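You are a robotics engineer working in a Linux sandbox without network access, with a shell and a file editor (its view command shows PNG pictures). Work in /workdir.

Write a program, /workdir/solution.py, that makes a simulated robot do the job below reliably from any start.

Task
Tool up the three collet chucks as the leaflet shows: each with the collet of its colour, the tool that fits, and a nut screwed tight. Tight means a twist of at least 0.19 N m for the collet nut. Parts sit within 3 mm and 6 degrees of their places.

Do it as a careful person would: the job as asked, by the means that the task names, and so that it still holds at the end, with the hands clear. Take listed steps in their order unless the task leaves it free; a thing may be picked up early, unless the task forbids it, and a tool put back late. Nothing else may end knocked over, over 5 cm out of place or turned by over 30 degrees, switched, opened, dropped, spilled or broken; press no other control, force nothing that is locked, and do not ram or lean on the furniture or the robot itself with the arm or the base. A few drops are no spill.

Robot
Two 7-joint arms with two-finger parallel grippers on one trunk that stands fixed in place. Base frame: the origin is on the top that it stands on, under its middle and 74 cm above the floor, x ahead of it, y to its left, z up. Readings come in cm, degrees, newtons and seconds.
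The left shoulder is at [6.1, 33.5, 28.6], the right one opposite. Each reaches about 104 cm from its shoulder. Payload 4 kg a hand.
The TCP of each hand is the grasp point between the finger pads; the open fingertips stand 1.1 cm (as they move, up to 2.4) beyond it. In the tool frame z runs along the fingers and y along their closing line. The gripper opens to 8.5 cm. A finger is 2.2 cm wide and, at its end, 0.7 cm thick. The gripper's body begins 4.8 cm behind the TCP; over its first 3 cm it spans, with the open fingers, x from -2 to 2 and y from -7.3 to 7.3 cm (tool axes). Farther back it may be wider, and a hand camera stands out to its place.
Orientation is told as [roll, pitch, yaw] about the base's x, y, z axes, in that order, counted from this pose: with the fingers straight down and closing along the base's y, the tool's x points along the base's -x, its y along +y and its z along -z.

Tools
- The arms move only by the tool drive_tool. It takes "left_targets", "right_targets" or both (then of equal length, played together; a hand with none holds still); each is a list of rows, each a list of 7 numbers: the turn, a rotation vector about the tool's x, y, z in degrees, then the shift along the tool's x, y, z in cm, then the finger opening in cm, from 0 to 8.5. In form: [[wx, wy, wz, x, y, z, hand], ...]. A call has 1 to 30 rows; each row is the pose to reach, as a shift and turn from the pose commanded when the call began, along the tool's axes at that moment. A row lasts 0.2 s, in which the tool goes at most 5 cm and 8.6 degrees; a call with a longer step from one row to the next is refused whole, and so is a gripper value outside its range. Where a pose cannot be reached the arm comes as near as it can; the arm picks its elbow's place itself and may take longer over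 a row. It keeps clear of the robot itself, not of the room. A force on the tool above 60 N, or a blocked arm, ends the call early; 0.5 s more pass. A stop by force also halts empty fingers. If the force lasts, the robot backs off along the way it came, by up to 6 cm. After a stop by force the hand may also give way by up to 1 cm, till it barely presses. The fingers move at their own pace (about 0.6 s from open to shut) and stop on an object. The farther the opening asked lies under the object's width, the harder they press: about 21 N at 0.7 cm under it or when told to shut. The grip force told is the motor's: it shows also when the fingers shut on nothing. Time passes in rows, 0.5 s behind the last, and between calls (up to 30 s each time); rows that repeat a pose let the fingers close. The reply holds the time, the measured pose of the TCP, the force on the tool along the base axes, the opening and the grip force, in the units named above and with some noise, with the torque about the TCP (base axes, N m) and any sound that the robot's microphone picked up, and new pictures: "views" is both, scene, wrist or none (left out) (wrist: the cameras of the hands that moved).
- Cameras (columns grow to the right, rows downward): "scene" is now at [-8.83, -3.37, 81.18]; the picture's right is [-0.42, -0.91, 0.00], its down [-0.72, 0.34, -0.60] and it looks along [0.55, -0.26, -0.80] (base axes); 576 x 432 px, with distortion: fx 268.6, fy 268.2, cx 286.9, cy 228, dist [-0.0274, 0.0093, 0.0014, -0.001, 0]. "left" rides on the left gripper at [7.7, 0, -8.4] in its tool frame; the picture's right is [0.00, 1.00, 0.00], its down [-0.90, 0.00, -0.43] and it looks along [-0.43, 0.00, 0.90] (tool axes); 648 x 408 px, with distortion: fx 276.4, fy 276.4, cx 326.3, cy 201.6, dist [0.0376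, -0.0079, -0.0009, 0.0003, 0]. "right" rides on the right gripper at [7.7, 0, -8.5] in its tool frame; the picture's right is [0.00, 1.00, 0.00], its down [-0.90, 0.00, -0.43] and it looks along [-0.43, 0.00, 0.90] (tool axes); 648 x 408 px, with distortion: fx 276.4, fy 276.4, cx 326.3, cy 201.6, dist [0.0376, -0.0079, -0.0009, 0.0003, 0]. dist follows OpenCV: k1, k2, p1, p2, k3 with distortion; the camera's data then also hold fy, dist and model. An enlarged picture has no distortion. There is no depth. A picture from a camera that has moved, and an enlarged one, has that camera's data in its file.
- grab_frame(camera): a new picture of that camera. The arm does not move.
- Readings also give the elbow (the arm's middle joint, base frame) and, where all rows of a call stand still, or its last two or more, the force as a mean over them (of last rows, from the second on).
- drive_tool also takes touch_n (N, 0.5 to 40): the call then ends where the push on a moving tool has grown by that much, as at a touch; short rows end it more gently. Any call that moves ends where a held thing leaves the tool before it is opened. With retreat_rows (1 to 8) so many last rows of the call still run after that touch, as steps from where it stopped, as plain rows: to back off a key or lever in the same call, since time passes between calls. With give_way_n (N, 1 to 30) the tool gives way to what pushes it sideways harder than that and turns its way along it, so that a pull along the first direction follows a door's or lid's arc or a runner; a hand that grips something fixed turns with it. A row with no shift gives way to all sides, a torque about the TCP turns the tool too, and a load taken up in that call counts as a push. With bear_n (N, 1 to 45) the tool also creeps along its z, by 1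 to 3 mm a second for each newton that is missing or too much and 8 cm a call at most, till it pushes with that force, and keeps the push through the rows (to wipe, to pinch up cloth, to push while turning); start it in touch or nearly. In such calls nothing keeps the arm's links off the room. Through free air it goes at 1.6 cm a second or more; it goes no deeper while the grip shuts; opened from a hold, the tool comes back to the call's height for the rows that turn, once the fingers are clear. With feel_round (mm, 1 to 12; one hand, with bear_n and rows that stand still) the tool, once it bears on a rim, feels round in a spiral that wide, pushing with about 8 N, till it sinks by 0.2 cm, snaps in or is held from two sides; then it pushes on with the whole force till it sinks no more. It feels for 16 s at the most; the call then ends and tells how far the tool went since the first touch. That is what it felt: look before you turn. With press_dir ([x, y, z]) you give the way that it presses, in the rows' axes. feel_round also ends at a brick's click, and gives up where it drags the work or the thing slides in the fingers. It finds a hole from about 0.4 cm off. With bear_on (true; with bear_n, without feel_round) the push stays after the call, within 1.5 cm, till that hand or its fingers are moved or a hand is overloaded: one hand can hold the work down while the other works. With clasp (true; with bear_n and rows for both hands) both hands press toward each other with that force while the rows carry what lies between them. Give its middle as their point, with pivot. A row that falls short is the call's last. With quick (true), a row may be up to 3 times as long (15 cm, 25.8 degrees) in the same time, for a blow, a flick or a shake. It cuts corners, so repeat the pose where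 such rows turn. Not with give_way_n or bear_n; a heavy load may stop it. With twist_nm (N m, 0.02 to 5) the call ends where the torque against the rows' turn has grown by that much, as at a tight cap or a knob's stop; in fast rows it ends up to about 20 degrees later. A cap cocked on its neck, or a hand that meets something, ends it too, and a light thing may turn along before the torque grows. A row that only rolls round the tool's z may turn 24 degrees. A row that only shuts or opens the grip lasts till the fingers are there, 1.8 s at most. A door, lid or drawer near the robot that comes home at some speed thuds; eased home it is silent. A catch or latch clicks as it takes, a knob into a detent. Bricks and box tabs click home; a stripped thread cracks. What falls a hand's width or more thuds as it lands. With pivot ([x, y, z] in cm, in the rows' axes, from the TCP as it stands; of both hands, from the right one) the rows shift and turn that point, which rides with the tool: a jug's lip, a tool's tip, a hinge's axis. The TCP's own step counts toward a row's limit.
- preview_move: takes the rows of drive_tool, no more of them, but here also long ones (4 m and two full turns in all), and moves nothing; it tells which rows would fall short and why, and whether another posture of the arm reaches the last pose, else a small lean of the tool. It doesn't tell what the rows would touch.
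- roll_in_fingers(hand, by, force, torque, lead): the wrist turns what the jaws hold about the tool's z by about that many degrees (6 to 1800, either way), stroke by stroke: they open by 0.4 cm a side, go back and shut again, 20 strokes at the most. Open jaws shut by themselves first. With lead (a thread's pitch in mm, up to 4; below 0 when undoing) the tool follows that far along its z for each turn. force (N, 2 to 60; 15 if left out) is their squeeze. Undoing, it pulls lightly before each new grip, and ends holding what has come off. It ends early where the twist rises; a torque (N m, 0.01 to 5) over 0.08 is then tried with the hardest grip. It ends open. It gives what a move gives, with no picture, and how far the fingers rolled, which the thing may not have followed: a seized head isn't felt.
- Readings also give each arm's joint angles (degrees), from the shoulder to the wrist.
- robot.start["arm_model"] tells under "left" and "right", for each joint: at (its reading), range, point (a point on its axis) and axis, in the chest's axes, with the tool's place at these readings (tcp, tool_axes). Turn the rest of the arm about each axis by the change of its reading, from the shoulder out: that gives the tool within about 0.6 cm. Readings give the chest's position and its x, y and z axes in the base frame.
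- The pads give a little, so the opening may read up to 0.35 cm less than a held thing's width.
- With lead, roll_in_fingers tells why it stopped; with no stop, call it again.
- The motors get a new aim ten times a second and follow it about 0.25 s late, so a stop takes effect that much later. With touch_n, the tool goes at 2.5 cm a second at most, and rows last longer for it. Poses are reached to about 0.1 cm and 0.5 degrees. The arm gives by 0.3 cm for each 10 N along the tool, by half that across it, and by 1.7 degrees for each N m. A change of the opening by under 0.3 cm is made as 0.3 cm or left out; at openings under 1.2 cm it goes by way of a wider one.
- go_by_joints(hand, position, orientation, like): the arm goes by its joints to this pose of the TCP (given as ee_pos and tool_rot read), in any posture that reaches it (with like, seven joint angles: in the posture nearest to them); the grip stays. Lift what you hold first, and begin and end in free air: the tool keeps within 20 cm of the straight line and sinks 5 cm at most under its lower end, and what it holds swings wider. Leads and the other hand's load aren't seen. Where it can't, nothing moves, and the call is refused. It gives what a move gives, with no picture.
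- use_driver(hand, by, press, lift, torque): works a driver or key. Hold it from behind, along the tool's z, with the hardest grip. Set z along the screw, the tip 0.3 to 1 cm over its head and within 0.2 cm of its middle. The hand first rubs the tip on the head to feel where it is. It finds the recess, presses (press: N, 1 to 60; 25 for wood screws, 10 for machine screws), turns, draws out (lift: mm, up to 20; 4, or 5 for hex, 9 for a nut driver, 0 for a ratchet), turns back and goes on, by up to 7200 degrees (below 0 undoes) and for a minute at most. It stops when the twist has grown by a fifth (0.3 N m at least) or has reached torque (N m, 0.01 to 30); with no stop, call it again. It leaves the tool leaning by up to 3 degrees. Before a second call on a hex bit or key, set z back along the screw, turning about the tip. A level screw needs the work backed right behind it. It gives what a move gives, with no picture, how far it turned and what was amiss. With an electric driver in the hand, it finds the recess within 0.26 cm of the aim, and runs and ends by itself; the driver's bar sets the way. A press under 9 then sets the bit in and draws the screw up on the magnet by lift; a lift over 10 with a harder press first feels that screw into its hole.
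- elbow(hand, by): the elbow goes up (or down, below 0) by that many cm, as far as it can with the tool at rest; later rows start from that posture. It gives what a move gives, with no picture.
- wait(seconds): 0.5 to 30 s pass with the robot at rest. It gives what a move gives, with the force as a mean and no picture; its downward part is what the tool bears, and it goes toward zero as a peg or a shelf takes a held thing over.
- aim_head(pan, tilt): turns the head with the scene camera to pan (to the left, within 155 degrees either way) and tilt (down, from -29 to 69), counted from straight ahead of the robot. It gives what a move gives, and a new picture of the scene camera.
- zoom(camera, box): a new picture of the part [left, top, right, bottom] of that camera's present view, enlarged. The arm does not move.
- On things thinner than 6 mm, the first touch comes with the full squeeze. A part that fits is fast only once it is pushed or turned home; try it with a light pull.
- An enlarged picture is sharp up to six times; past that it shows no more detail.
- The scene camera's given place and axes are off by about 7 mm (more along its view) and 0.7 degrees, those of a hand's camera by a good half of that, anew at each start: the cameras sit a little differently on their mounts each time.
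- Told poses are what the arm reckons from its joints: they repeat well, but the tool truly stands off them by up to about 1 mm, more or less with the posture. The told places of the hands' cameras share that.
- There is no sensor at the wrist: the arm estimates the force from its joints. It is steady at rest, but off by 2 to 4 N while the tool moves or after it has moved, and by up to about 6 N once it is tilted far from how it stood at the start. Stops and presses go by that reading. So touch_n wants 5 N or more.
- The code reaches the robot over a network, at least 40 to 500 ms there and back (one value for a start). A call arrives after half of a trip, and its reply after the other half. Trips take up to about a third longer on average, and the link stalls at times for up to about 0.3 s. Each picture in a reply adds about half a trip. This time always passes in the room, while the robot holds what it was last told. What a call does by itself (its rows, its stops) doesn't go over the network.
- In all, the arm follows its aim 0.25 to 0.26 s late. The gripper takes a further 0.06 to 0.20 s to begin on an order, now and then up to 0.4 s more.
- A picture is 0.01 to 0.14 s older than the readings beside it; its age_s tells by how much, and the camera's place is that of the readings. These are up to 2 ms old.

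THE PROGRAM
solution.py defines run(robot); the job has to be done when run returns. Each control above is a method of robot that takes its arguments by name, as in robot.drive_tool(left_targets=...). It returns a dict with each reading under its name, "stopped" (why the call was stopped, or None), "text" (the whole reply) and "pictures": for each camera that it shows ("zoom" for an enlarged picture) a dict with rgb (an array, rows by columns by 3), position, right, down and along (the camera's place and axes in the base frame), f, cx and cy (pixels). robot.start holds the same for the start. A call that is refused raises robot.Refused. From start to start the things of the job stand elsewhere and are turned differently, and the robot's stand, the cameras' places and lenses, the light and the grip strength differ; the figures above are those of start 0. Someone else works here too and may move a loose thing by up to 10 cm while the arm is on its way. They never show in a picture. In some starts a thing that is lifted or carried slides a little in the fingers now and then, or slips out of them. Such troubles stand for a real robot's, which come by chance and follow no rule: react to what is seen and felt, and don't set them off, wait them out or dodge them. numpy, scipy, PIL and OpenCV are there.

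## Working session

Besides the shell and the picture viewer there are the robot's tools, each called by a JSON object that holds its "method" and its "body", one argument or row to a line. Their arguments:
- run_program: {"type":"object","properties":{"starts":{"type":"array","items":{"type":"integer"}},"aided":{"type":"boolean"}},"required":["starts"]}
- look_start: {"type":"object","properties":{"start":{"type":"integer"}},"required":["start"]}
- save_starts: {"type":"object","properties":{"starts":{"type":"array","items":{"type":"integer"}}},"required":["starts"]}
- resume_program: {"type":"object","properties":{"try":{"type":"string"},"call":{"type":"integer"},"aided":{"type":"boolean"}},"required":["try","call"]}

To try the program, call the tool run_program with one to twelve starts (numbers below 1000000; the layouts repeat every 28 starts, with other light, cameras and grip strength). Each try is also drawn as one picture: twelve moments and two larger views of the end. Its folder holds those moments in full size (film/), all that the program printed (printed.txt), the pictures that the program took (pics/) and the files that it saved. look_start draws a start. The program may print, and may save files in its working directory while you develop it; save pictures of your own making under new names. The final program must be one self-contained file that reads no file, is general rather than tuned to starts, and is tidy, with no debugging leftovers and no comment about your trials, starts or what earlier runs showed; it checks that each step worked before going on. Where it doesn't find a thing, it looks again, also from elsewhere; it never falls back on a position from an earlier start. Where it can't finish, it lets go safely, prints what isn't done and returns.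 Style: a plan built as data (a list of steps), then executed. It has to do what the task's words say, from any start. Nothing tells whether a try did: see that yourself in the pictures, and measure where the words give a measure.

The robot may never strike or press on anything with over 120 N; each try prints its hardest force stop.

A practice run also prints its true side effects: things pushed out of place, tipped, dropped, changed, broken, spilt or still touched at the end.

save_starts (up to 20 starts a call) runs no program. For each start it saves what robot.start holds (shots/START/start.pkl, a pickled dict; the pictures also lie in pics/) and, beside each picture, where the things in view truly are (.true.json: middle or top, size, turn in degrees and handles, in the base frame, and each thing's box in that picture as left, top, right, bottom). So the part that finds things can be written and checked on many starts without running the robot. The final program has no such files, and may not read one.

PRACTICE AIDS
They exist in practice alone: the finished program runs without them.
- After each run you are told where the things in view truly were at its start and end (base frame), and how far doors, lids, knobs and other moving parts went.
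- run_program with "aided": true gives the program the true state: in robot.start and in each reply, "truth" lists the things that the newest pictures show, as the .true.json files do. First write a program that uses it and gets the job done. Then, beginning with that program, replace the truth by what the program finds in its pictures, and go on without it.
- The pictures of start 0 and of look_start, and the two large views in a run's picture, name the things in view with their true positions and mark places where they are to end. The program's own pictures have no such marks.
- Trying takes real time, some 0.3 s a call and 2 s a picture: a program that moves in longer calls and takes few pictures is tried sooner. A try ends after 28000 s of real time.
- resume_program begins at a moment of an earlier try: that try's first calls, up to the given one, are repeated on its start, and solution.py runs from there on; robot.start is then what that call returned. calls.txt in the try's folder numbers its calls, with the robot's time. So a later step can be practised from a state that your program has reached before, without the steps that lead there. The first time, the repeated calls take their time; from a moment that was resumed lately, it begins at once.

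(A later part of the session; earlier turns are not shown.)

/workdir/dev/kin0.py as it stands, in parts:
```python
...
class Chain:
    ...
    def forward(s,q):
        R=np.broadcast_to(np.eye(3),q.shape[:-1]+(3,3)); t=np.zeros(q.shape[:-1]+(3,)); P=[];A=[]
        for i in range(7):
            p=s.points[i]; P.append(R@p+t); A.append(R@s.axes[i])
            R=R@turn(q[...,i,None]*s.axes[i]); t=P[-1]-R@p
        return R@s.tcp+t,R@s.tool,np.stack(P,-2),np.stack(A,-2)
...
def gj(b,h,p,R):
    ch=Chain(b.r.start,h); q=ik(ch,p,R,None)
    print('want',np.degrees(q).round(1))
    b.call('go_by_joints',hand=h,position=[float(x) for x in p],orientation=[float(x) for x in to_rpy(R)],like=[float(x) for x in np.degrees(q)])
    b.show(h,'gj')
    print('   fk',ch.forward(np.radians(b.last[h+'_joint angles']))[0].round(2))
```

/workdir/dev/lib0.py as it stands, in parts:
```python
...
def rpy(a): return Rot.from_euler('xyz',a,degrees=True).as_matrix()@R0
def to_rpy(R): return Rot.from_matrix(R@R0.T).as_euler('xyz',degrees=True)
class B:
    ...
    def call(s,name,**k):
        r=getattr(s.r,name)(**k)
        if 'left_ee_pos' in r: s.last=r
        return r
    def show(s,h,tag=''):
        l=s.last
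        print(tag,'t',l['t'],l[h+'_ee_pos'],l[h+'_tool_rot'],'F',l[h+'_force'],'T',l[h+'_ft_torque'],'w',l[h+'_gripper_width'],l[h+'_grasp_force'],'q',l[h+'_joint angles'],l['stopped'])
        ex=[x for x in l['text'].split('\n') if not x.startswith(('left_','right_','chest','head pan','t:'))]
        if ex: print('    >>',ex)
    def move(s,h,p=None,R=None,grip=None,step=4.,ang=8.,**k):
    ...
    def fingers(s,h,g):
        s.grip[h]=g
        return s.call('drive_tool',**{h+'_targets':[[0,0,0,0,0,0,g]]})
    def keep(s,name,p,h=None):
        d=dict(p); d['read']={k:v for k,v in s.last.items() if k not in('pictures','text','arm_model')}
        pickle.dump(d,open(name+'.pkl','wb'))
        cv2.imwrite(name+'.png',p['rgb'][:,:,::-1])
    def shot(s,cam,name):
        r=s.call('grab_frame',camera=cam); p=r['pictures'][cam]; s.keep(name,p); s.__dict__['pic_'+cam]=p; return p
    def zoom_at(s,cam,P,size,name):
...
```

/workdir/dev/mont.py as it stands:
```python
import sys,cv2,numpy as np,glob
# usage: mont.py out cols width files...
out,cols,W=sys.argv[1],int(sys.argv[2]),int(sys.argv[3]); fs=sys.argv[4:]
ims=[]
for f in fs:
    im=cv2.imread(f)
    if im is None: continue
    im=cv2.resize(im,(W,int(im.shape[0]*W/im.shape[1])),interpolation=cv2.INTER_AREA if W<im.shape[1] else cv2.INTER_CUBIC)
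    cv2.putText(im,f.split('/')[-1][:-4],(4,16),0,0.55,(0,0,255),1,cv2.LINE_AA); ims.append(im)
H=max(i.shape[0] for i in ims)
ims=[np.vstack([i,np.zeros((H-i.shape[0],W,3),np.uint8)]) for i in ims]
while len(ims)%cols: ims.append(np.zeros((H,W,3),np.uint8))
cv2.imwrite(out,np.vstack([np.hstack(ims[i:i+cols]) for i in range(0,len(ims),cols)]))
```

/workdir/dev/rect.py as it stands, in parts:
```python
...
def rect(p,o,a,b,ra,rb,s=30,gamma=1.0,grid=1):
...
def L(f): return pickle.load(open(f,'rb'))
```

View /workdir/pics/a.png

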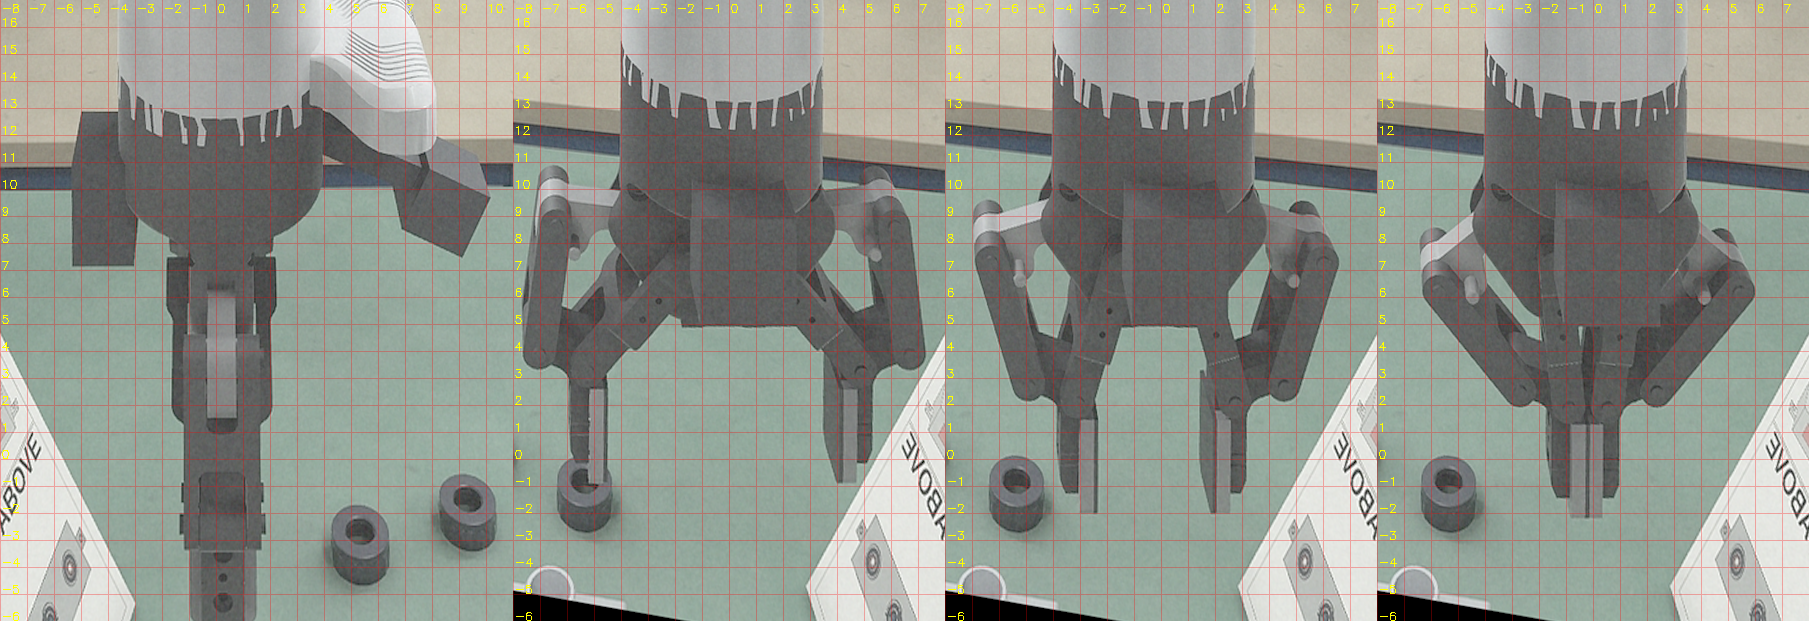

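```bash
cd /workdir; cat > dev/r2.py <<'E'
exec(open('dev/rect.py').read())
ims=[]
for n,o,rb in (('s0_c',[57,-10,0],(3.5,11.5)),('s0_col',[53.2,-19.8,0],(-2,6)),('s1_1',[24.5,-7,0],(0.5,8.5)),('s1_1',[30,-7,0],(0.5,8.5)),('s1_1',[35.5,-7,0],(0.5,8.5))):
    p=L(f'runs/005_start0/{n}.pkl'); o=np.array(o,float); d=o-p['position']; a=np.array([d[1],-d[0],0]); a/=np.linalg.norm(a)
    w=3 if n=='s0_c' else 2 if n=='s0_col' else 1.5
    print(n,p['position'])
    ims.append(rect(p,o,a,np.array([0,0,1.]),(-w,w),rb,s=90,gamma=0.8,grid=0.5))
cv2.imwrite('pics/a.png',np.hstack(ims))
E
python3 dev/r2.py
```

```text
s0_c [ 55.05 -35.89  13.55]
s0_col [ 55.04 -35.89  13.56]
s1_1 [ 30.13 -31.     9.54]
s1_1 [ 30.13 -31.     9.54]
s1_1 [ 30.13 -31.     9.54]
```

View /workdir/pics/a.png

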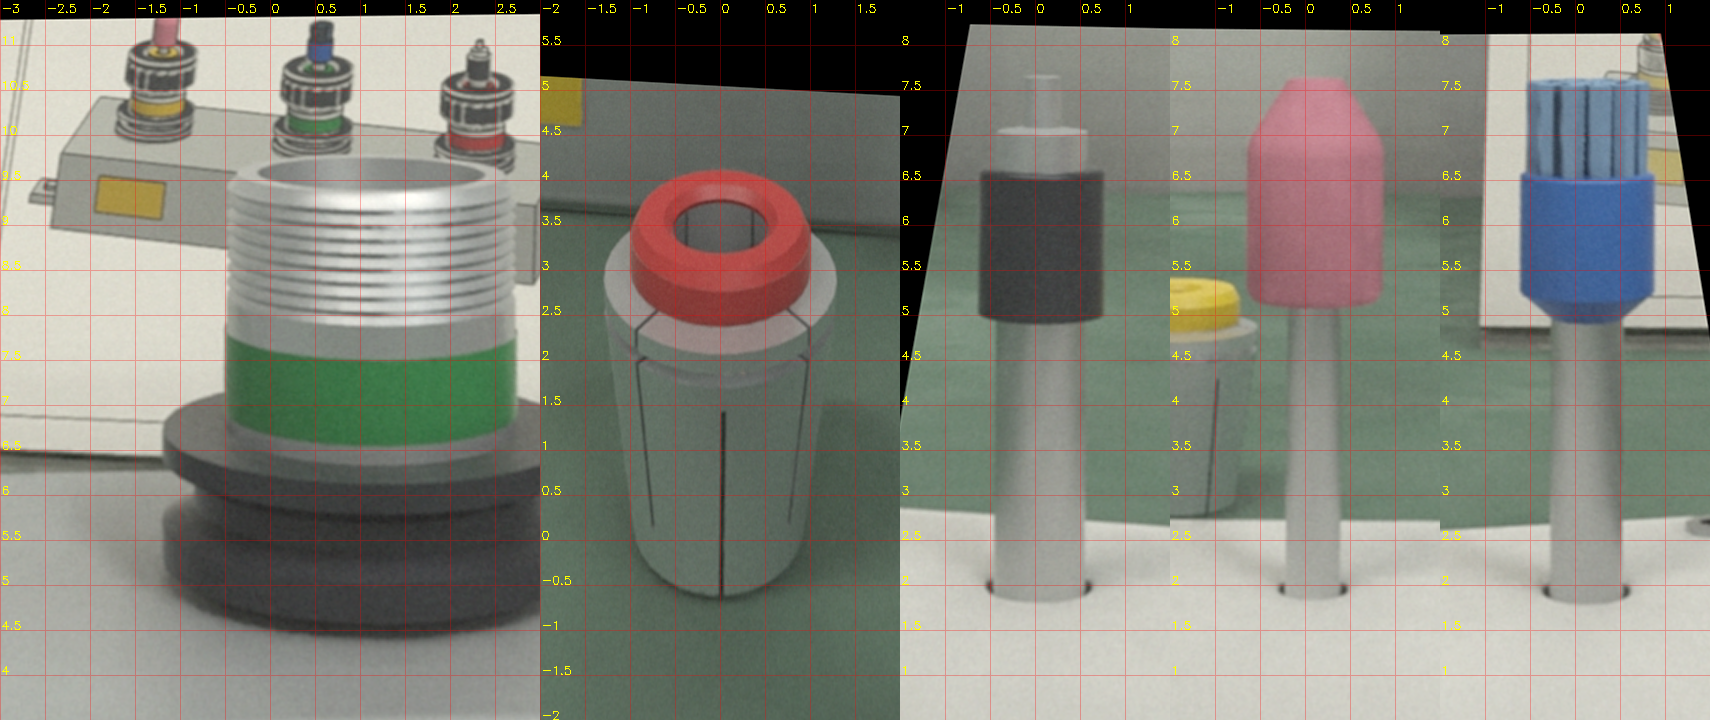

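```bash
cd /workdir; cat > dev/e3.py <<'E'
def tru(b,cam):
    r=b.call('grab_frame',camera=cam)
    print('   TRUTH',[(t['name'],t['centre'],t['tilt'],t['yaw']) for t in r['truth'] if t['name']!='leaflet'])
def run(robot):
    b=B(robot); h='right'; ch=Chain(robot.start,h)
    gj(b,'left',[30,25,45],rpy([0,0,90]))
    R=rpy([0,0,90]); C=[67,-10]
    def mv(p,**k):
        b.move(h,p,R,**k); b.show(h,'mv')
    def fg(g): b.fingers(h,g); b.show(h,'fg')
    P=[53.2,-19.8]
    gj(b,h,P+[16],R); fg(4.2); mv(P+[4.2]); fg(0); mv(P+[16])
    b.zoom_at(h,P+[14],7,'held_c')
    gj(b,h,C+[16],R); mv(C+[13.5]); b.zoom_at(h,C+[10],7,'c_above'); mv(C+[10.5],touch_n=6,step=0.5); tru(b,h); fg(4); mv(C+[16]); tru(b,h);b.zoom_at(h,C+[10],7,'c_in')
    fg(0); mv(C+[14]); mv(C+[12],touch_n=10,step=0.3); 
    b.call('drive_tool',right_targets=[[0,0,0,0,0,0,0]]*8,bear_n=25); b.show(h,'bear'); mv(C+[20]); fg(4); tru(b,h)
    P=[24.5,-7]
    R=rpy([0,0,120]); gj(b,h,P+[22],R); mv(P+[7.3]); fg(0); mv(P+[22]); b.zoom_at(h,P+[19],7,'held_t');tru(b,h)
    R=rpy([0,0,90]); gj(b,h,C+[22],R); mv(C+[18]); b.zoom_at(h,C+[12],7,'t_above'); mv(C+[12.5],touch_n=6,step=0.3); tru(b,h)
    b.call('drive_tool',right_targets=[[0,0,0,0,0,0,0]]*8,bear_n=15); b.show(h,'bear'); tru(b,h); fg(4); mv(C+[20]); tru(b,h); b.zoom_at(h,C+[12],7,'t_in')
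    P=[57.1,-27.4]
    fg(6); gj(b,h,P+[22],R); mv(P+[2.7]); fg(0); mv(P+[22]); b.zoom_at(h,P+[20],7,'held_n');tru(b,h)
    gj(b,h,C+[22],R); mv(C+[18]); b.zoom_at(h,C+[15],7,'n_above'); mv(C+[10.5],touch_n=6,step=0.4); tru(b,h);  b.zoom_at(h,C+[11],7,'n_on')
    for i in range(3):
        r=b.call('roll_in_fingers',hand=h,by=1080,force=20,torque=0.3,lead=1.5); b.show(h,'roll'); print({k:v for k,v in r.items() if not k.startswith(('left','right','text','pict'))}); tru(b,h)
        if 'twist' in r['text'] or 'tight' in r['text']: break
    fg(6); mv(C+[20]); b.zoom_at(h,C+[11],7,'n_done');tru(b,h)
E
cat dev/lib0.py dev/kin0.py dev/e3.py > solution.py
```

```text
(no output)
```

{"method": "run_program", "body": {
  "starts": [0],
  "aided": true
}}

```text
start 0: the program ran to its end; ended at 252 s after 63 calls; force stops 0; side effects: none; picture: runs/008_start0/film.png
truly, at the start (base frame, cm): yellow collet middle [27.8, 3.0, 1.7], turned 118.0 degrees; grinding point middle [30.0, -7.0, 3.9], turned 0.0 degrees; green collet middle [22.3, -22.9, 1.7], turned -16.0 degrees; deburring brush middle [35.5, -7.0, 3.9], turned 0.0 degrees; red collet middle [53.2, -19.8, 1.7], turned -89.0 degrees; edge finder middle [24.5, -7.0, 3.9], turned 0.0 degrees; collet nut middle [57.1, -27.4, 1.0], turned -13.0 degrees; collet nut middle [85.4, -17.6, 1.0], turned 15.0 degrees; collet nut middle [83.0, -9.5, 1.0], turned -51.0 degrees; leaflet middle [61.1, 20.6, 13.3], turned -13.0 degrees
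truly, at the end (base frame, cm): yellow collet middle [27.8, 3.0, 1.7], turned 118.0 degrees; grinding point middle [30.0, -7.0, 3.9], turned 0.0 degrees; green collet middle [22.3, -22.9, 1.7], turned -16.0 degrees; deburring brush middle [35.5, -7.0, 3.9], turned 0.0 degrees; red collet middle [67.5, -10.0, 8.9], turned 25.0 degrees; edge finder middle [70.7, -25.6, 0.7], turned 6.0 degrees; collet nut middle [67.1, -10.2, 9.9], turned -71.0 degrees; collet nut middle [85.4, -17.6, 1.0], turned 15.0 degrees; collet nut middle [83.0, -9.5, 1.0], turned -51.0 degrees; leaflet middle [61.1, 20.6, 13.3], turned -13.0 degrees
, {'name': 'grinding point', 'centre': [30.0, -7.0, 3.9], 'size': [1.5, 1.5, 7.0], 'yaw': 0.0, 'tilt': 0, 'foot_top_z': [0.4, 7.4]}, {'name': 'green collet', 'centre': [22.3, -22.9, 1.7], 'size': [2.5, 2.5, 3.4], 'yaw': -16.0, 'tilt': 0, 'foot_top_z': [0.0, 3.4]}, {'name': 'deburring brush', 'centre': [35.5, -7.0, 3.9], 'size': [1.5, 1.5, 7.0], 'yaw': 0.0, 'tilt': 0, 'foot_top_z': [0.4, 7.4]}, {'name': 'red collet', 'centre': [67.5, -10.0, 8.9], 'size': [2.5, 2.5, 3.4], 'yaw': 25.0, 'tilt': 0, 'foot_top_z': [7.2, 10.6]}, {'name': 'edge finder', 'centre': [70.7, -25.6, 0.7], 'size': [1.4, 1.4, 7.0], 'yaw': 6.0, 'tilt': 87, 'foot_top_z': [-0.5, 1.8]}, {'name': 'collet nut', 'centre': [67.1, -10.2, 9.9], 'size': [4.2, 4.2, 2.0], 'yaw': -71.0, 'tilt': 22, 'foot_top_z': [8.1, 11.7]}, {'name': 'collet nut', 'centre': [85.4, -17.6, 1.0], 'size': [4.2, 4.2, 2.0], 'yaw': 15.0, 'tilt': 0, 'foot_top_z': [0.0, 2.0]}, {'name': 'collet nut', 'centre': [83.0, -9.5, 1.0], 'size': [4.2, 4.2, 2.0], 'yaw': -51.0, 'tilt': 0, 'foot_top_z': [0.0, 2.0]}, {'name': 'leaflet', 'centre': [61.1, 20.6, 13.3], 'size': [42.0, 19.3, 26.5], 'yaw': -13.0, 'tilt': 0, 'foot_top_z': [0.0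, 26.5]}]}
   TRUTH [('yellow collet', [27.8, 3.0, 1.7], 0, 118.0), ('grinding point', [30.0, -7.0, 3.9], 0, 0.0), ('green collet', [22.3, -22.9, 1.7], 0, -16.0), ('deburring brush', [35.5, -7.0, 3.9], 0, 0.0), ('red collet', [67.5, -10.0, 8.9], 0, 25.0), ('edge finder', [70.7, -25.6, 0.7], 87, 6.0), ('collet nut', [67.1, -10.2, 9.9], 22, -71.0), ('collet nut', [85.4, -17.6, 1.0], 0, 15.0), ('collet nut', [83.0, -9.5, 1.0], 0, -51.0)]
fg t 249.5 [67.36, -9.81, 13.06] [-1.2, 0.4, 29.7] F [-0.1, 0.0, 0.6] T [0.01, -0.11, -0.02] w 6.01 0.0 q [31.6, 58.3, 30.0, 48.1, -24.4, 78.6, -159.8] None
    >> ["right joints allow a turn about the tool's z of: [20.0, -360.0]"]
mv t 251.7 [67.08, -10.15, 19.96] [0.1, -0.2, 90.1] F [0.9, -0.8, -4.3] T [0.19, 0.01, 0.13] w 6.01 0.1 q [26.2, 53.9, 18.5, 41.5, -15.1, 86.2, -103.9] None
    >> ["right joints allow a turn about the tool's z of: [80.0, -300.0]"]
   TRUTH [('yellow collet', [27.8, 3.0, 1.7], 0, 118.0), ('grinding point', [30.0, -7.0, 3.9], 0, 0.0), ('green collet', [22.3, -22.9, 1.7], 0, -16.0), ('deburring brush', [35.5, -7.0, 3.9], 0, 0.0), ('red collet', [67.5, -10.0, 8.9], 0, 25.0), ('edge finder', [70.7, -25.6, 0.7], 87, 6.0), ('collet nut', [67.1, -10.2, 9.9], 22, -71.0), ('collet nut', [85.4, -17.6, 1.0], 0, 15.0), ('collet nut', [83.0, -9.5, 1.0], 0, -51.0)]
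```

```bash
cd /workdir; sed -i 's/C=\[67,-10\]/C=[67.5,-10]/' dev/e3.py; python3 - <<'E'
s=open('dev/e3.py').read()
s=s.replace("if t['name']!='leaflet'])","if t['centre'][2]>4.5 and t['name']!='leaflet'])").replace("if not k.startswith(('left','right','text','pict'))","if not k.startswith(('left','right','text','pict','truth','chest','head'))").replace("range(3)","range(2)").replace("if 'twist' in r['text'] or 'tight' in r['text']: break","")
open('dev/e3.py','w').write(s)
s=open('dev/lib0.py').read()
s=s.replace("'head pan','t:'))]","'head pan','t:','right joints allow','left joints allow'))]").replace(",'q',l[h+'_joint angles']","")
open('dev/lib0.py','w').write(s)
E
cat dev/lib0.py dev/kin0.py dev/e3.py > solution.py; grep -v TRUTH runs/008_start0/printed.txt | grep -A1 '^roll' | cut -c1-900
```

```text
roll t 129.0 [67.52, -9.91, 12.97] [-0.5, -0.1, 29.7] F [0.8, 1.2, -2.3] T [-0.13, -0.02, -0.16] w 6.11 0.1 q [30.4, 57.8, 27.7, 48.5, -23.3, 77.7, -159.9] None
    >> ['fingers rolled: 780.0', 'strokes: 5']
--
roll t 188.7 [67.39, -9.95, 13.0] [-1.2, 0.1, 29.9] F [2.4, -0.7, 0.2] T [0.26, 0.15, -0.09] w 6.01 0.0 q [31.5, 57.9, 29.8, 48.8, -24.3, 77.9, -159.4] None
    >> ['fingers rolled: 720.0', 'strokes: 5']
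--
roll t 248.5 [67.36, -9.81, 13.06] [-1.2, 0.4, 29.7] F [-0.1, -0.2, 0.6] T [0.03, -0.12, -0.02] w 6.01 0.0 q [31.6, 58.3, 30.0, 48.1, -24.4, 78.6, -159.8] None
    >> ['fingers rolled: 720.0', 'strokes: 5']
```

{"method": "run_program", "body": {
  "starts": [0],
  "aided": true
}}

```text
start 0: the program ran to its end; ended at 202 s after 61 calls; force stops 0; side effects: none; picture: runs/009_start0/film.png
truly, at the start (base frame, cm): yellow collet middle [27.8, 3.0, 1.7], turned 118.0 degrees; grinding point middle [30.0, -7.0, 3.9], turned 0.0 degrees; green collet middle [22.3, -22.9, 1.7], turned -16.0 degrees; deburring brush middle [35.5, -7.0, 3.9], turned 0.0 degrees; red collet middle [53.2, -19.8, 1.7], turned -89.0 degrees; edge finder middle [24.5, -7.0, 3.9], turned 0.0 degrees; collet nut middle [57.1, -27.4, 1.0], turned -13.0 degrees; collet nut middle [85.4, -17.6, 1.0], turned 15.0 degrees; collet nut middle [83.0, -9.5, 1.0], turned -51.0 degrees; leaflet middle [61.1, 20.6, 13.3], turned -13.0 degrees
truly, at the end (base frame, cm): yellow collet middle [27.8, 3.0, 1.7], turned 118.0 degrees; grinding point middle [30.0, -7.0, 3.9], turned 0.0 degrees; green collet middle [22.3, -22.9, 1.7], turned -16.0 degrees; deburring brush middle [35.5, -7.0, 3.9], turned 0.0 degrees; red collet middle [67.5, -10.0, 8.9], turned -81.0 degrees; edge finder middle [67.5, -10.0, 10.1], turned -29.0 degrees; collet nut middle [67.5, -10.0, 9.6], turned -15.0 degrees; collet nut middle [85.4, -17.6, 1.0], turned 15.0 degrees; collet nut middle [83.0, -9.5, 1.0], turned -51.0 degrees; leaflet middle [61.1, 20.6, 13.3], turned -13.0 degrees
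1.1, -0.3] T [-0.05, 0.29, -0.09] w 4.07 20.4 None
mv t 62.2 [57.09, -27.5, 22.03] [0.1, 0.0, 90.1] F [-1.3, -0.2, -3.4] T [0.13, -0.49, -0.21] w 4.07 20.8 None
   TRUTH [('red collet', [67.5, -10.0, 8.9], 0, -81.0), ('edge finder', [67.5, -10.0, 10.1], 0, -29.0), ('collet nut', [57.1, -27.6, 20.4], 0, -14.0)]
want [  20.4   54.4   -0.    35.7    0.    89.8 -110.4]
gj t 65.3 [67.46, -9.95, 21.96] [0.0, 0.0, 90.1] F [-0.3, 1.9, -1.5] T [-0.14, -0.05, -0.18] w 4.07 20.4 None
   fk [67.51 -9.93 22.04]
mv t 66.1 [67.58, -10.05, 18.29] [-0.2, -0.2, 90.1] F [0.2, -0.2, -1.4] T [-0.01, -0.1, -0.07] w 4.07 20.4 None
mv t 70.7 [67.49, -10.05, 11.82] [0.0, -0.1, 90.0] F [2.0, 1.7, -1.2] T [-0.1, 0.13, -0.04] w 4.07 20.7 stopped in row 19 (right hand): the force on the tool changed by as much as was asked; the commanded pose now lies on the row's line, as far along as the tool got
    >> ["stopped in row 19 (right hand): the force on the tool changed by as much as was asked; the commanded pose now lies on the row's line, as far along as the tool got"]
   TRUTH [('red collet', [67.5, -10.0, 8.9], 0, -81.0), ('edge finder', [67.5, -10.0, 10.1], 0, -29.0), ('collet nut', [67.5, -10.0, 10.2], 0, -17.0)]
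roll t 131.5 [67.49, -10.0, 11.55] [0.5, -0.1, 29.8] F [0.7, 1.0, -2.8] T [-0.24, -0.22, -0.03] w 6.11 0.0 None
    >> ['fingers rolled: 780.0', 'strokes: 5']
{'stopped': None, 't': 131.5, 'fingers rolled': 780.0, 'strokes': 5}
   TRUTH [('red collet', [67.5, -10.0, 8.9], 0, -81.0), ('edge finder', [67.5, -10.0, 10.1], 0, -29.0), ('collet nut', [67.5, -10.0, 9.9], 0, -76.0)]
roll t 198.0 [67.49, -10.02, 11.18] [-0.5, -0.7, 150.6] F [-0.9, 1.2, -2.1] T [-0.1, -0.17, -0.08] w 6.11 0.1 the twist at the wrist rose to the torque asked for
    >> ['fingers rolled: 655.0', 'strokes: 6', 'stopped: the twist at the wrist rose to the torque asked for']
{'stopped': 'the twist at the wrist rose to the torque asked for', 't': 198.0, 'fingers rolled': 655.0, 'strokes': 6}
   TRUTH [('red collet', [67.5, -10.0, 8.9], 0, -81.0), ('edge finder', [67.5, -10.0, 10.1], 0, -29.0), ('collet nut', [67.5, -10.0, 9.6], 0, -15.0)]
fg t 199.0 [67.49, -10.02, 11.17] [-0.5, -0.7, 150.6] F [-0.7, 1.0, -2.0] T [-0.08, -0.15, -0.08] w 6.11 0.0 None
mv t 201.2 [67.51, -9.99, 20.06] [-0.3, 0.1, 89.9] F [0.1, 1.1, -1.1] T [-0.29, -0.11, 0.01] w 6.11 0.1 None
   TRUTH [('red collet', [67.5, -10.0, 8.9], 0, -81.0), ('edge finder', [67.5, -10.0, 10.1], 0, -29.0), ('collet nut', [67.5, -10.0, 9.6], 0, -15.0)]
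```

```bash
cd /workdir/runs/009_start0; grep -v '^want\|fk\|>>' printed.txt | cut -c1-190 | head -42;  python3 ../../dev/mont.py ../../pics/a.png 4 450 held_c.png c_above.png c_in.png held_t.png t_above.png t_in.png held_n.png n_above.png n_on.png n_done.png
```

```text
  7.170e+01]
gj t 4.1 [30.01, 24.99, 44.99] [0.1, 0.0, 90.0] F [1.7, 0.0, -3.1] T [-0.02, 0.16, -0.1] w 8.53 0.1 None
gj t 7.5 [53.21, -19.79, 15.95] [0.1, 0.0, 89.9] F [0.2, 0.0, 0.6] T [-0.03, -0.12, -0.03] w 8.53 0.1 None
fg t 8.7 [53.21, -19.77, 15.99] [0.0, 0.0, 89.9] F [0.9, -0.6, 1.1] T [0.08, -0.09, -0.05] w 4.24 0.0 None
mv t 9.9 [53.22, -19.79, 4.2] [0.1, 0.0, 89.9] F [1.6, 1.1, -2.4] T [-0.05, 0.12, -0.12] w 4.24 0.1 None
fg t 11.0 [53.18, -19.79, 4.18] [0.1, 0.0, 89.9] F [0.6, 0.7, -1.7] T [-0.01, -0.02, -0.03] w 2.52 20.9 None
mv t 12.3 [53.18, -19.8, 16.1] [-0.2, 0.0, 90.4] F [-0.7, -0.8, -2.6] T [0.09, -0.35, -0.01] w 2.48 20.0 None
gj t 15.4 [67.49, -10.01, 16.01] [-0.1, -0.1, 89.8] F [-0.1, 0.7, -0.5] T [-0.17, -0.24, -0.15] w 2.48 20.4 None
mv t 16.4 [67.48, -10.02, 13.47] [0.3, 0.1, 90.3] F [0.1, -1.8, -0.7] T [0.27, -0.1, 0.07] w 2.48 20.9 None
mv t 18.3 [67.59, -10.0, 11.79] [-0.2, -0.1, 89.8] F [-0.6, 0.0, 1.0] T [0.06, -0.06, 0.0] w 2.48 20.4 stopped in row 6 (right hand): the force on the tool changed by as much as was asked; t
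   TRUTH [('red collet', [67.6, -10.0, 9.3], 0, -84.0)]
fg t 19.5 [67.48, -9.96, 11.82] [-0.2, -0.1, 89.8] F [0.1, 0.5, -1.4] T [0.0, -0.07, -0.04] w 3.99 0.0 None
mv t 20.5 [67.49, -10.04, 16.01] [-0.1, -0.1, 90.3] F [1.3, 0.8, -1.4] T [-0.01, 0.11, -0.01] w 3.99 0.1 None
   TRUTH [('red collet', [67.5, -10.0, 8.9], 0, -82.0)]
fg t 22.1 [67.52, -10.06, 16.0] [0.0, 0.2, 90.3] F [0.2, 1.3, -1.5] T [-0.07, -0.12, -0.11] w 0.0 17.1 None
mv t 22.9 [67.55, -9.92, 14.0] [-0.1, 0.2, 89.8] F [0.6, -0.4, -0.9] T [0.12, 0.06, -0.08] w 0.0 17.1 None
mv t 24.9 [67.51, -10.04, 13.02] [0.3, -0.4, 89.8] F [1.5, 1.7, 1.4] T [-0.24, 0.07, -0.02] w 0.0 11.2 stopped in row 7 (right hand): the force on the tool changed by as much as was asked; t
bear t 27.1 [67.51, -10.02, 12.99] [-0.2, -0.5, 89.7] F [-7.5, -2.5, 24.9] T [-0.35, 0.16, -0.07] w 0.0 10.5 None
mv t 28.1 [67.44, -9.95, 18.12] [0.2, 0.1, 90.2] F [0.7, 1.1, -0.9] T [0.06, -0.12, 0.07] w 0.0 16.8 None
fg t 29.3 [67.44, -9.93, 18.21] [0.2, 0.1, 90.2] F [-0.1, 0.8, -1.3] T [-0.1, -0.17, 0.09] w 3.99 0.2 None
   TRUTH [('red collet', [67.5, -10.0, 8.9], 0, -82.0)]
gj t 33.6 [24.48, -7.0, 21.97] [0.0, 0.1, 119.8] F [0.0, -1.2, -1.9] T [0.24, -0.18, -0.12] w 3.99 0.1 None
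mv t 35.0 [24.52, -7.02, 7.35] [0.2, 0.1, 120.2] F [0.1, 1.1, -1.4] T [-0.02, -0.13, -0.06] w 3.99 0.1 None
fg t 36.4 [24.52, -7.02, 7.38] [0.0, 0.0, 120.2] F [0.4, 1.6, -1.1] T [-0.14, 0.1, -0.09] w 1.41 20.3 None
mv t 37.8 [24.42, -6.99, 22.0] [0.0, 0.0, 120.3] F [-0.2, 0.0, -1.0] T [0.03, -0.16, -0.02] w 1.41 20.9 None
   TRUTH [('red collet', [67.5, -10.0, 8.9], 0, -82.0), ('edge finder', [24.4, -6.9, 18.5], 0, 0.0)]
gj t 42.5 [67.5, -10.0, 22.08] [0.0, 0.0, 90.0] F [1.0, 1.6, -0.4] T [-0.21, 0.01, -0.14] w 1.41 20.0 None
mv t 43.5 [67.5, -9.99, 17.91] [-0.1, 0.0, 90.1] F [0.2, 0.6, -0.9] T [-0.04, -0.13, 0.08] w 1.41 21.0 None
mv t 48.0 [67.54, -9.98, 13.68] [-0.1, 0.0, 90.1] F [-0.9, 0.9, -0.4] T [-0.11, -0.42, 0.02] w 1.41 20.8 stopped in row 18 (right hand): the force on the tool changed by as much as was asked
   TRUTH [('red collet', [67.5, -10.0, 8.9], 0, -82.0), ('edge finder', [67.5, -10.0, 10.1], 0, -29.0)]
bear t 50.3 [67.59, -9.93, 13.63] [-0.4, -0.1, 90.1] F [-3.1, -1.5, 14.1] T [-0.01, 0.01, -0.09] w 1.41 21.0 None
   TRUTH [('red collet', [67.5, -10.0, 8.9], 1, -81.0), ('edge finder', [67.6, -9.9, 10.1], 1, -29.0)]
fg t 52.1 [67.57, -9.95, 13.63] [-0.3, -0.1, 90.1] F [0.6, 0.1, -2.2] T [0.16, -0.04, -0.01] w 3.99 0.0 None
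mv t 53.2 [67.4, -10.05, 18.62] [0.4, 0.1, 90.1] F [-0.8, 2.1, -3.5] T [-0.16, -0.29, 0.06] w 3.99 0.1 None
   TRUTH [('red collet', [67.5, -10.0, 8.9], 0, -81.0), ('edge finder', [67.5, -10.0, 10.1], 0, -29.0)]
fg t 54.7 [67.44, -10.08, 18.69] [0.4, 0.1, 89.6] F [1.5, 1.5, -2.4] T [-0.21, 0.02, 0.03] w 6.01 0.1 None
gj t 57.3 [57.03, -27.47, 22.06] [0.1, 0.0, 90.1] F [1.0, 1.4, -2.6] T [-0.13, -0.07, -0.06] w 6.01 0.1 None
mv t 58.9 [57.24, -27.31, 2.64] [0.2, 0.0, 90.1] F [0.6, 0.3, 0.7] T [0.04, 0.12, -0.14] w 6.01 0.0 None
fg t 60.6 [57.22, -27.3, 2.61] [-0.3, 0.2, 90.1] F [1.7, 1.1, -0.3] T [-0.05, 0.29, -0.09] w 4.07 20.4 None
mv t 62.2 [57.09, -27.5, 22.03] [0.1, 0.0, 90.1] F [-1.3, -0.2, -3.4] T [0.13, -0.49, -0.21] w 4.07 20.8 None
   TRUTH [('red collet', [67.5, -10.0, 8.9], 0, -81.0), ('edge finder', [67.5, -10.0, 10.1], 0, -29.0), ('collet nut', [57.1, -27.6, 20.4], 0, -14.0)]
gj t 65.3 [67.46, -9.95, 21.96] [0.0, 0.0, 90.1] F [-0.3, 1.9, -1.5] T [-0.14, -0.05, -0.18] w 4.07 20.4 None
```

View /workdir/pics/a.png

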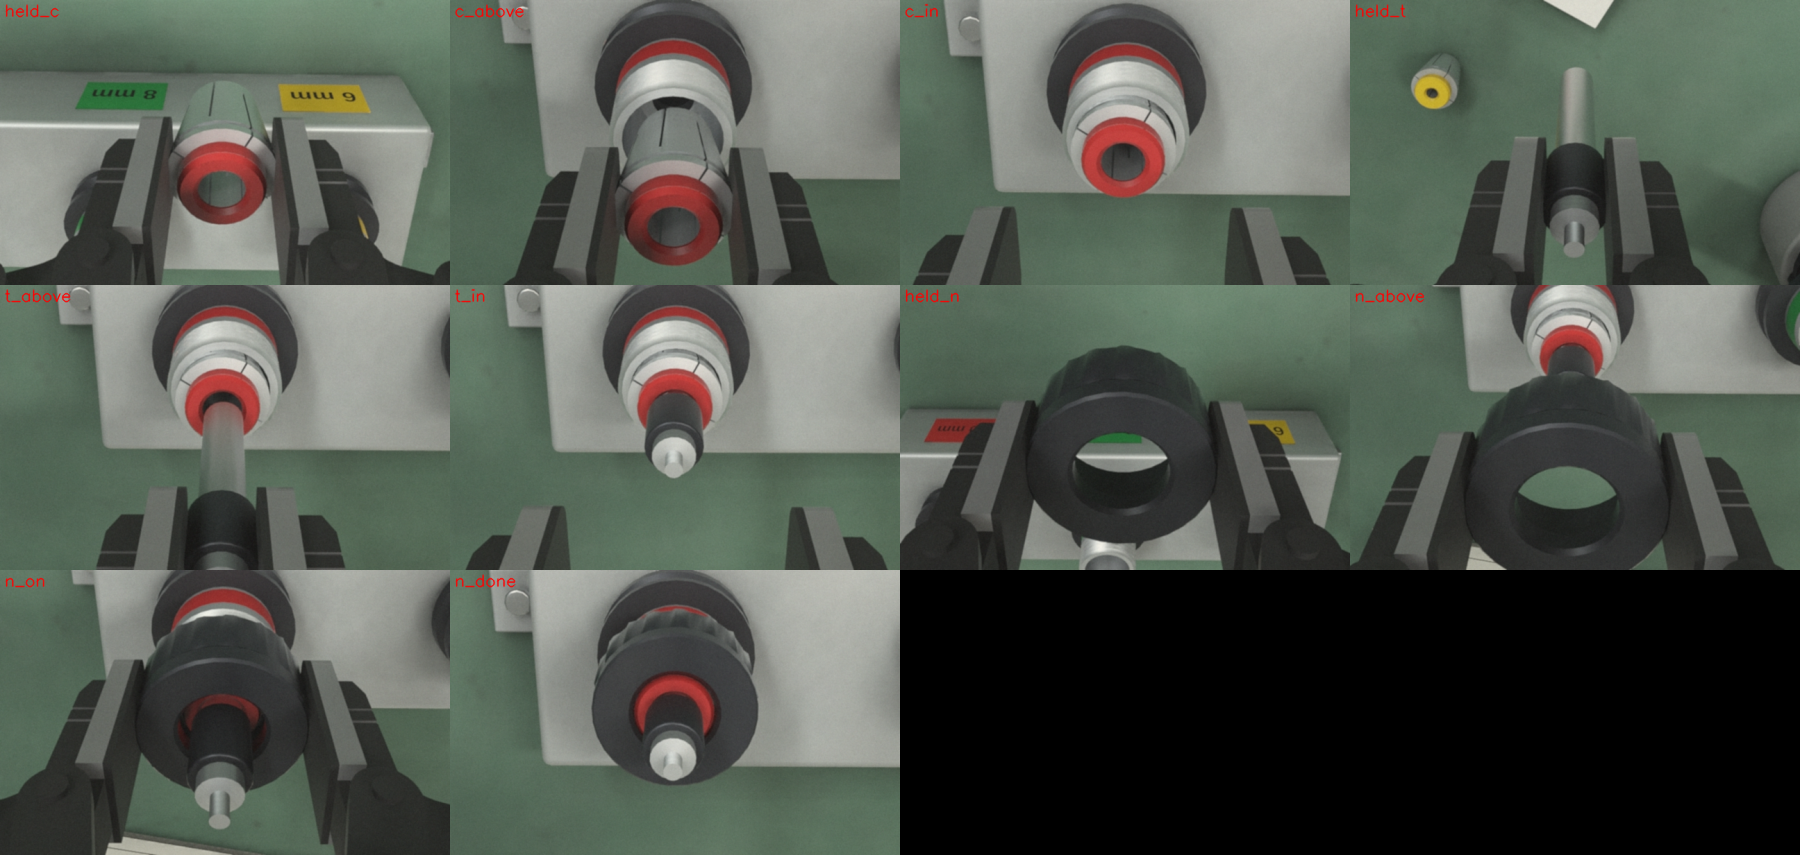

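```bash
cd /workdir; tail -12 runs/009_start0/calls.txt; cat > dev/e4.py <<'E'
def tru(b,cam):
    r=b.call('grab_frame',camera=cam)
    return [(t['centre'],t['tilt'],t['yaw']) for t in r['truth'] if t['centre'][2]>4.5 and t['name']=='collet nut']
def run(robot):
    b=B(robot); h='right'; b.grip[h]=6
    b.show(h); print([k for k in robot.start])
    def step(d,g=0,n=4):
        r=b.call('drive_tool',right_targets=[[0,0,d,0,0,0,g]]*n)
        print('d',d,'yaw',r['right_tool_rot'][2],'Tz',r['right_ft_torque'][2],'w',r['right_gripper_width'],r['right_grasp_force'],tru(b,h),[x for x in r['text'].split('\n') if not x.startswith(('left','right_','chest','head pan','t:','right joints'))])
    step(0,6);step(0,6); step(0,0);step(0,0)
    for i in range(8): step(1.5)
    step(0,6); step(0,0)
    for i in range(8): step(-1.5)
    step(0,6); step(0,0)
    for i in range(14): step(3)
    step(0,6)
E
cat dev/lib0.py dev/kin0.py dev/e4.py > solution.py
```

```text
50 66.2 s zoom
51 70.7 s drive_tool
52 70.8 s grab_frame
53 71.0 s zoom
54 131.5 s roll_in_fingers
55 131.6 s grab_frame
56 198.0 s roll_in_fingers
57 198.1 s grab_frame
58 199.0 s drive_tool
59 201.2 s drive_tool
60 201.3 s zoom
61 201.5 s grab_frame
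```

{"method": "resume_program", "body": {
  "try": "009_start0",
  "call": 58,
  "aided": true
}}

```text
start 0: the program ran to its end; ended at 262 s after 78 calls; force stops 0; side effects: none; picture: runs/010_start0/film.png
truly, at the start (base frame, cm): yellow collet middle [27.8, 3.0, 1.7], turned 118.0 degrees; grinding point middle [30.0, -7.0, 3.9], turned 0.0 degrees; green collet middle [22.3, -22.9, 1.7], turned -16.0 degrees; deburring brush middle [35.5, -7.0, 3.9], turned 0.0 degrees; red collet middle [53.2, -19.8, 1.7], turned -89.0 degrees; edge finder middle [24.5, -7.0, 3.9], turned 0.0 degrees; collet nut middle [57.1, -27.4, 1.0], turned -13.0 degrees; collet nut middle [85.4, -17.6, 1.0], turned 15.0 degrees; collet nut middle [83.0, -9.5, 1.0], turned -51.0 degrees; leaflet middle [61.1, 20.6, 13.3], turned -13.0 degrees
truly, at the end (base frame, cm): yellow collet middle [27.8, 3.0, 1.7], turned 118.0 degrees; grinding point middle [30.0, -7.0, 3.9], turned 0.0 degrees; green collet middle [22.3, -22.9, 1.7], turned -16.0 degrees; deburring brush middle [35.5, -7.0, 3.9], turned 0.0 degrees; red collet middle [67.5, -10.0, 8.9], turned -81.0 degrees; edge finder middle [67.5, -10.0, 10.1], turned -29.0 degrees; collet nut middle [67.5, -10.0, 9.6], turned -17.0 degrees; collet nut middle [85.4, -17.6, 1.0], turned 15.0 degrees; collet nut middle [83.0, -9.5, 1.0], turned -51.0 degrees; leaflet middle [61.1, 20.6, 13.3], turned -13.0 degrees
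5.0)] []
d 1.5 yaw 149.8 Tz 0.13 w 4.03 20.3 [([67.5, -10.0, 9.6], 0, -16.0)] []
d 1.5 yaw 148.4 Tz 0.18 w 4.03 20.5 [([67.5, -10.0, 9.6], 0, -17.0)] []
d 1.5 yaw 146.9 Tz 0.52 w 4.07 20.8 [([67.5, -10.0, 9.6], 0, -17.0)] []
d 1.5 yaw 145.7 Tz 0.46 w 4.07 20.7 [([67.5, -10.0, 9.6], 0, -17.0)] []
d 1.5 yaw 144.0 Tz 0.35 w 4.12 20.7 [([67.5, -10.0, 9.6], 0, -17.0)] []
d 1.5 yaw 142.3 Tz 0.37 w 4.12 20.2 [([67.5, -10.0, 9.6], 0, -17.0)] []
d 1.5 yaw 140.9 Tz 0.29 w 4.16 21.3 [([67.5, -10.0, 9.6], 0, -17.0)] []
d 1.5 yaw 139.4 Tz 0.31 w 4.16 20.8 [([67.5, -10.0, 9.6], 0, -17.0)] []
d 0 yaw 138.9 Tz -0.1 w 6.01 0.1 [([67.5, -10.0, 9.6], 0, -17.0)] []
d 0 yaw 138.9 Tz -0.11 w 4.16 20.8 [([67.5, -10.0, 9.6], 0, -17.0)] []
d -1.5 yaw 139.6 Tz -0.17 w 4.16 20.9 [([67.5, -10.0, 9.6], 0, -17.0)] []
d -1.5 yaw 141.5 Tz -0.27 w 4.16 20.5 [([67.5, -10.0, 9.6], 0, -17.0)] []
d -1.5 yaw 142.9 Tz -0.15 w 4.12 20.0 [([67.5, -10.0, 9.6], 0, -17.0)] []
d -1.5 yaw 144.6 Tz -0.09 w 4.12 19.2 [([67.5, -10.0, 9.6], 0, -17.0)] []
d -1.5 yaw 145.8 Tz -0.13 w 4.07 19.3 [([67.5, -10.0, 9.6], 0, -17.0)] []
d -1.5 yaw 147.4 Tz -0.1 w 4.03 18.5 [([67.5, -10.0, 9.6], 0, -17.0)] []
d -1.5 yaw 148.6 Tz -0.41 w 4.03 19.1 [([67.5, -10.0, 9.6], 0, -17.0)] []
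d -1.5 yaw 150.0 Tz -0.37 w 4.03 19.5 [([67.5, -10.0, 9.6], 0, -15.0)] []
d 0 yaw 150.5 Tz 0.03 w 6.05 0.1 [([67.5, -10.0, 9.6], 0, -15.0)] []
d 0 yaw 150.5 Tz 0.02 w 4.07 21.1 [([67.5, -10.0, 9.6], 0, -15.0)] []
d 3 yaw 148.0 Tz 0.3 w 4.03 20.7 [([67.5, -10.0, 9.6], 0, -17.0)] []
d 3 yaw 145.6 Tz 0.35 w 4.07 20.6 [([67.5, -10.0, 9.6], 0, -17.0)] []
d 3 yaw 142.6 Tz 0.48 w 4.12 20.6 [([67.5, -10.0, 9.6], 0, -17.0)] []
d 3 yaw 139.1 Tz 0.33 w 4.16 21.0 [([67.5, -10.0, 9.6], 0, -17.0)] []
d 3 yaw 136.1 Tz 0.12 w 4.2 21.1 [([67.5, -10.0, 9.6], 0, -17.0)] []
d 3 yaw 132.9 Tz 0.18 w 4.2 20.3 [([67.5, -10.0, 9.6], 0, -17.0)] []
d 3 yaw 130.2 Tz 0.21 w 4.2 20.5 [([67.5, -10.0, 9.6], 0, -17.0)] []
d 3 yaw 126.8 Tz 0.23 w 4.16 20.5 [([67.5, -10.0, 9.6], 0, -17.0)] []
d 3 yaw 123.9 Tz 0.19 w 4.16 20.4 [([67.5, -10.0, 9.6], 0, -17.0)] []
d 3 yaw 120.8 Tz 0.05 w 4.12 20.9 [([67.5, -10.0, 9.6], 0, -17.0)] []
d 3 yaw 118.1 Tz 0.3 w 4.03 21.0 [([67.5, -10.0, 9.6], 0, -17.0)] []
d 3 yaw 115.7 Tz 0.39 w 4.07 20.4 [([67.5, -10.0, 9.6], 0, -17.0)] []
d 3 yaw 112.5 Tz 0.29 w 4.12 20.6 [([67.5, -10.0, 9.6], 0, -17.0)] []
d 3 yaw 109.3 Tz 0.29 w 4.16 20.8 [([67.5, -10.0, 9.6], 0, -17.0)] []
d 0 yaw 108.8 Tz -0.12 w 6.01 0.0 [([67.5, -10.0, 9.6], 0, -17.0)] []
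```

```bash
cd /workdir; cat > dev/e5.py <<'E'
def goq(b,h,q):
    ch=Chain(b.r.start,h); p,R,_,_=ch.forward(np.radians(q))
    b.call('go_by_joints',hand=h,position=[float(x) for x in p],orientation=[float(x) for x in to_rpy(R)],like=[float(x) for x in q]); b.show(h,'gq'); print(b.last[h+'_joint angles'])
def run(robot):
    b=B(robot)
    for h in ('left','right'):
        q7=robot.start[h+'_joint angles'][6]
        goq(b,h,[5,8,0,72,0,100,q7])
    r=b.call('aim_head',pan=0,tilt=60); b.keep('sc',r['pictures']['scene'])
    for i in range(3):
        for j in range(3):
            x=60+j*140; y=50+i*110
            r=b.call('zoom',camera='scene',box=[x,y,x+176,y+132]); b.keep('t%d%d'%(i,j),r['pictures']['zoom'])
    for h in ('left','right'): b.shot(h,h)
    b.fingers('right',0); b.show('right'); b.fingers('left',0); b.show('left')
E
cat dev/lib0.py dev/kin0.py dev/e5.py > solution.py
```

```text
(no output)
```

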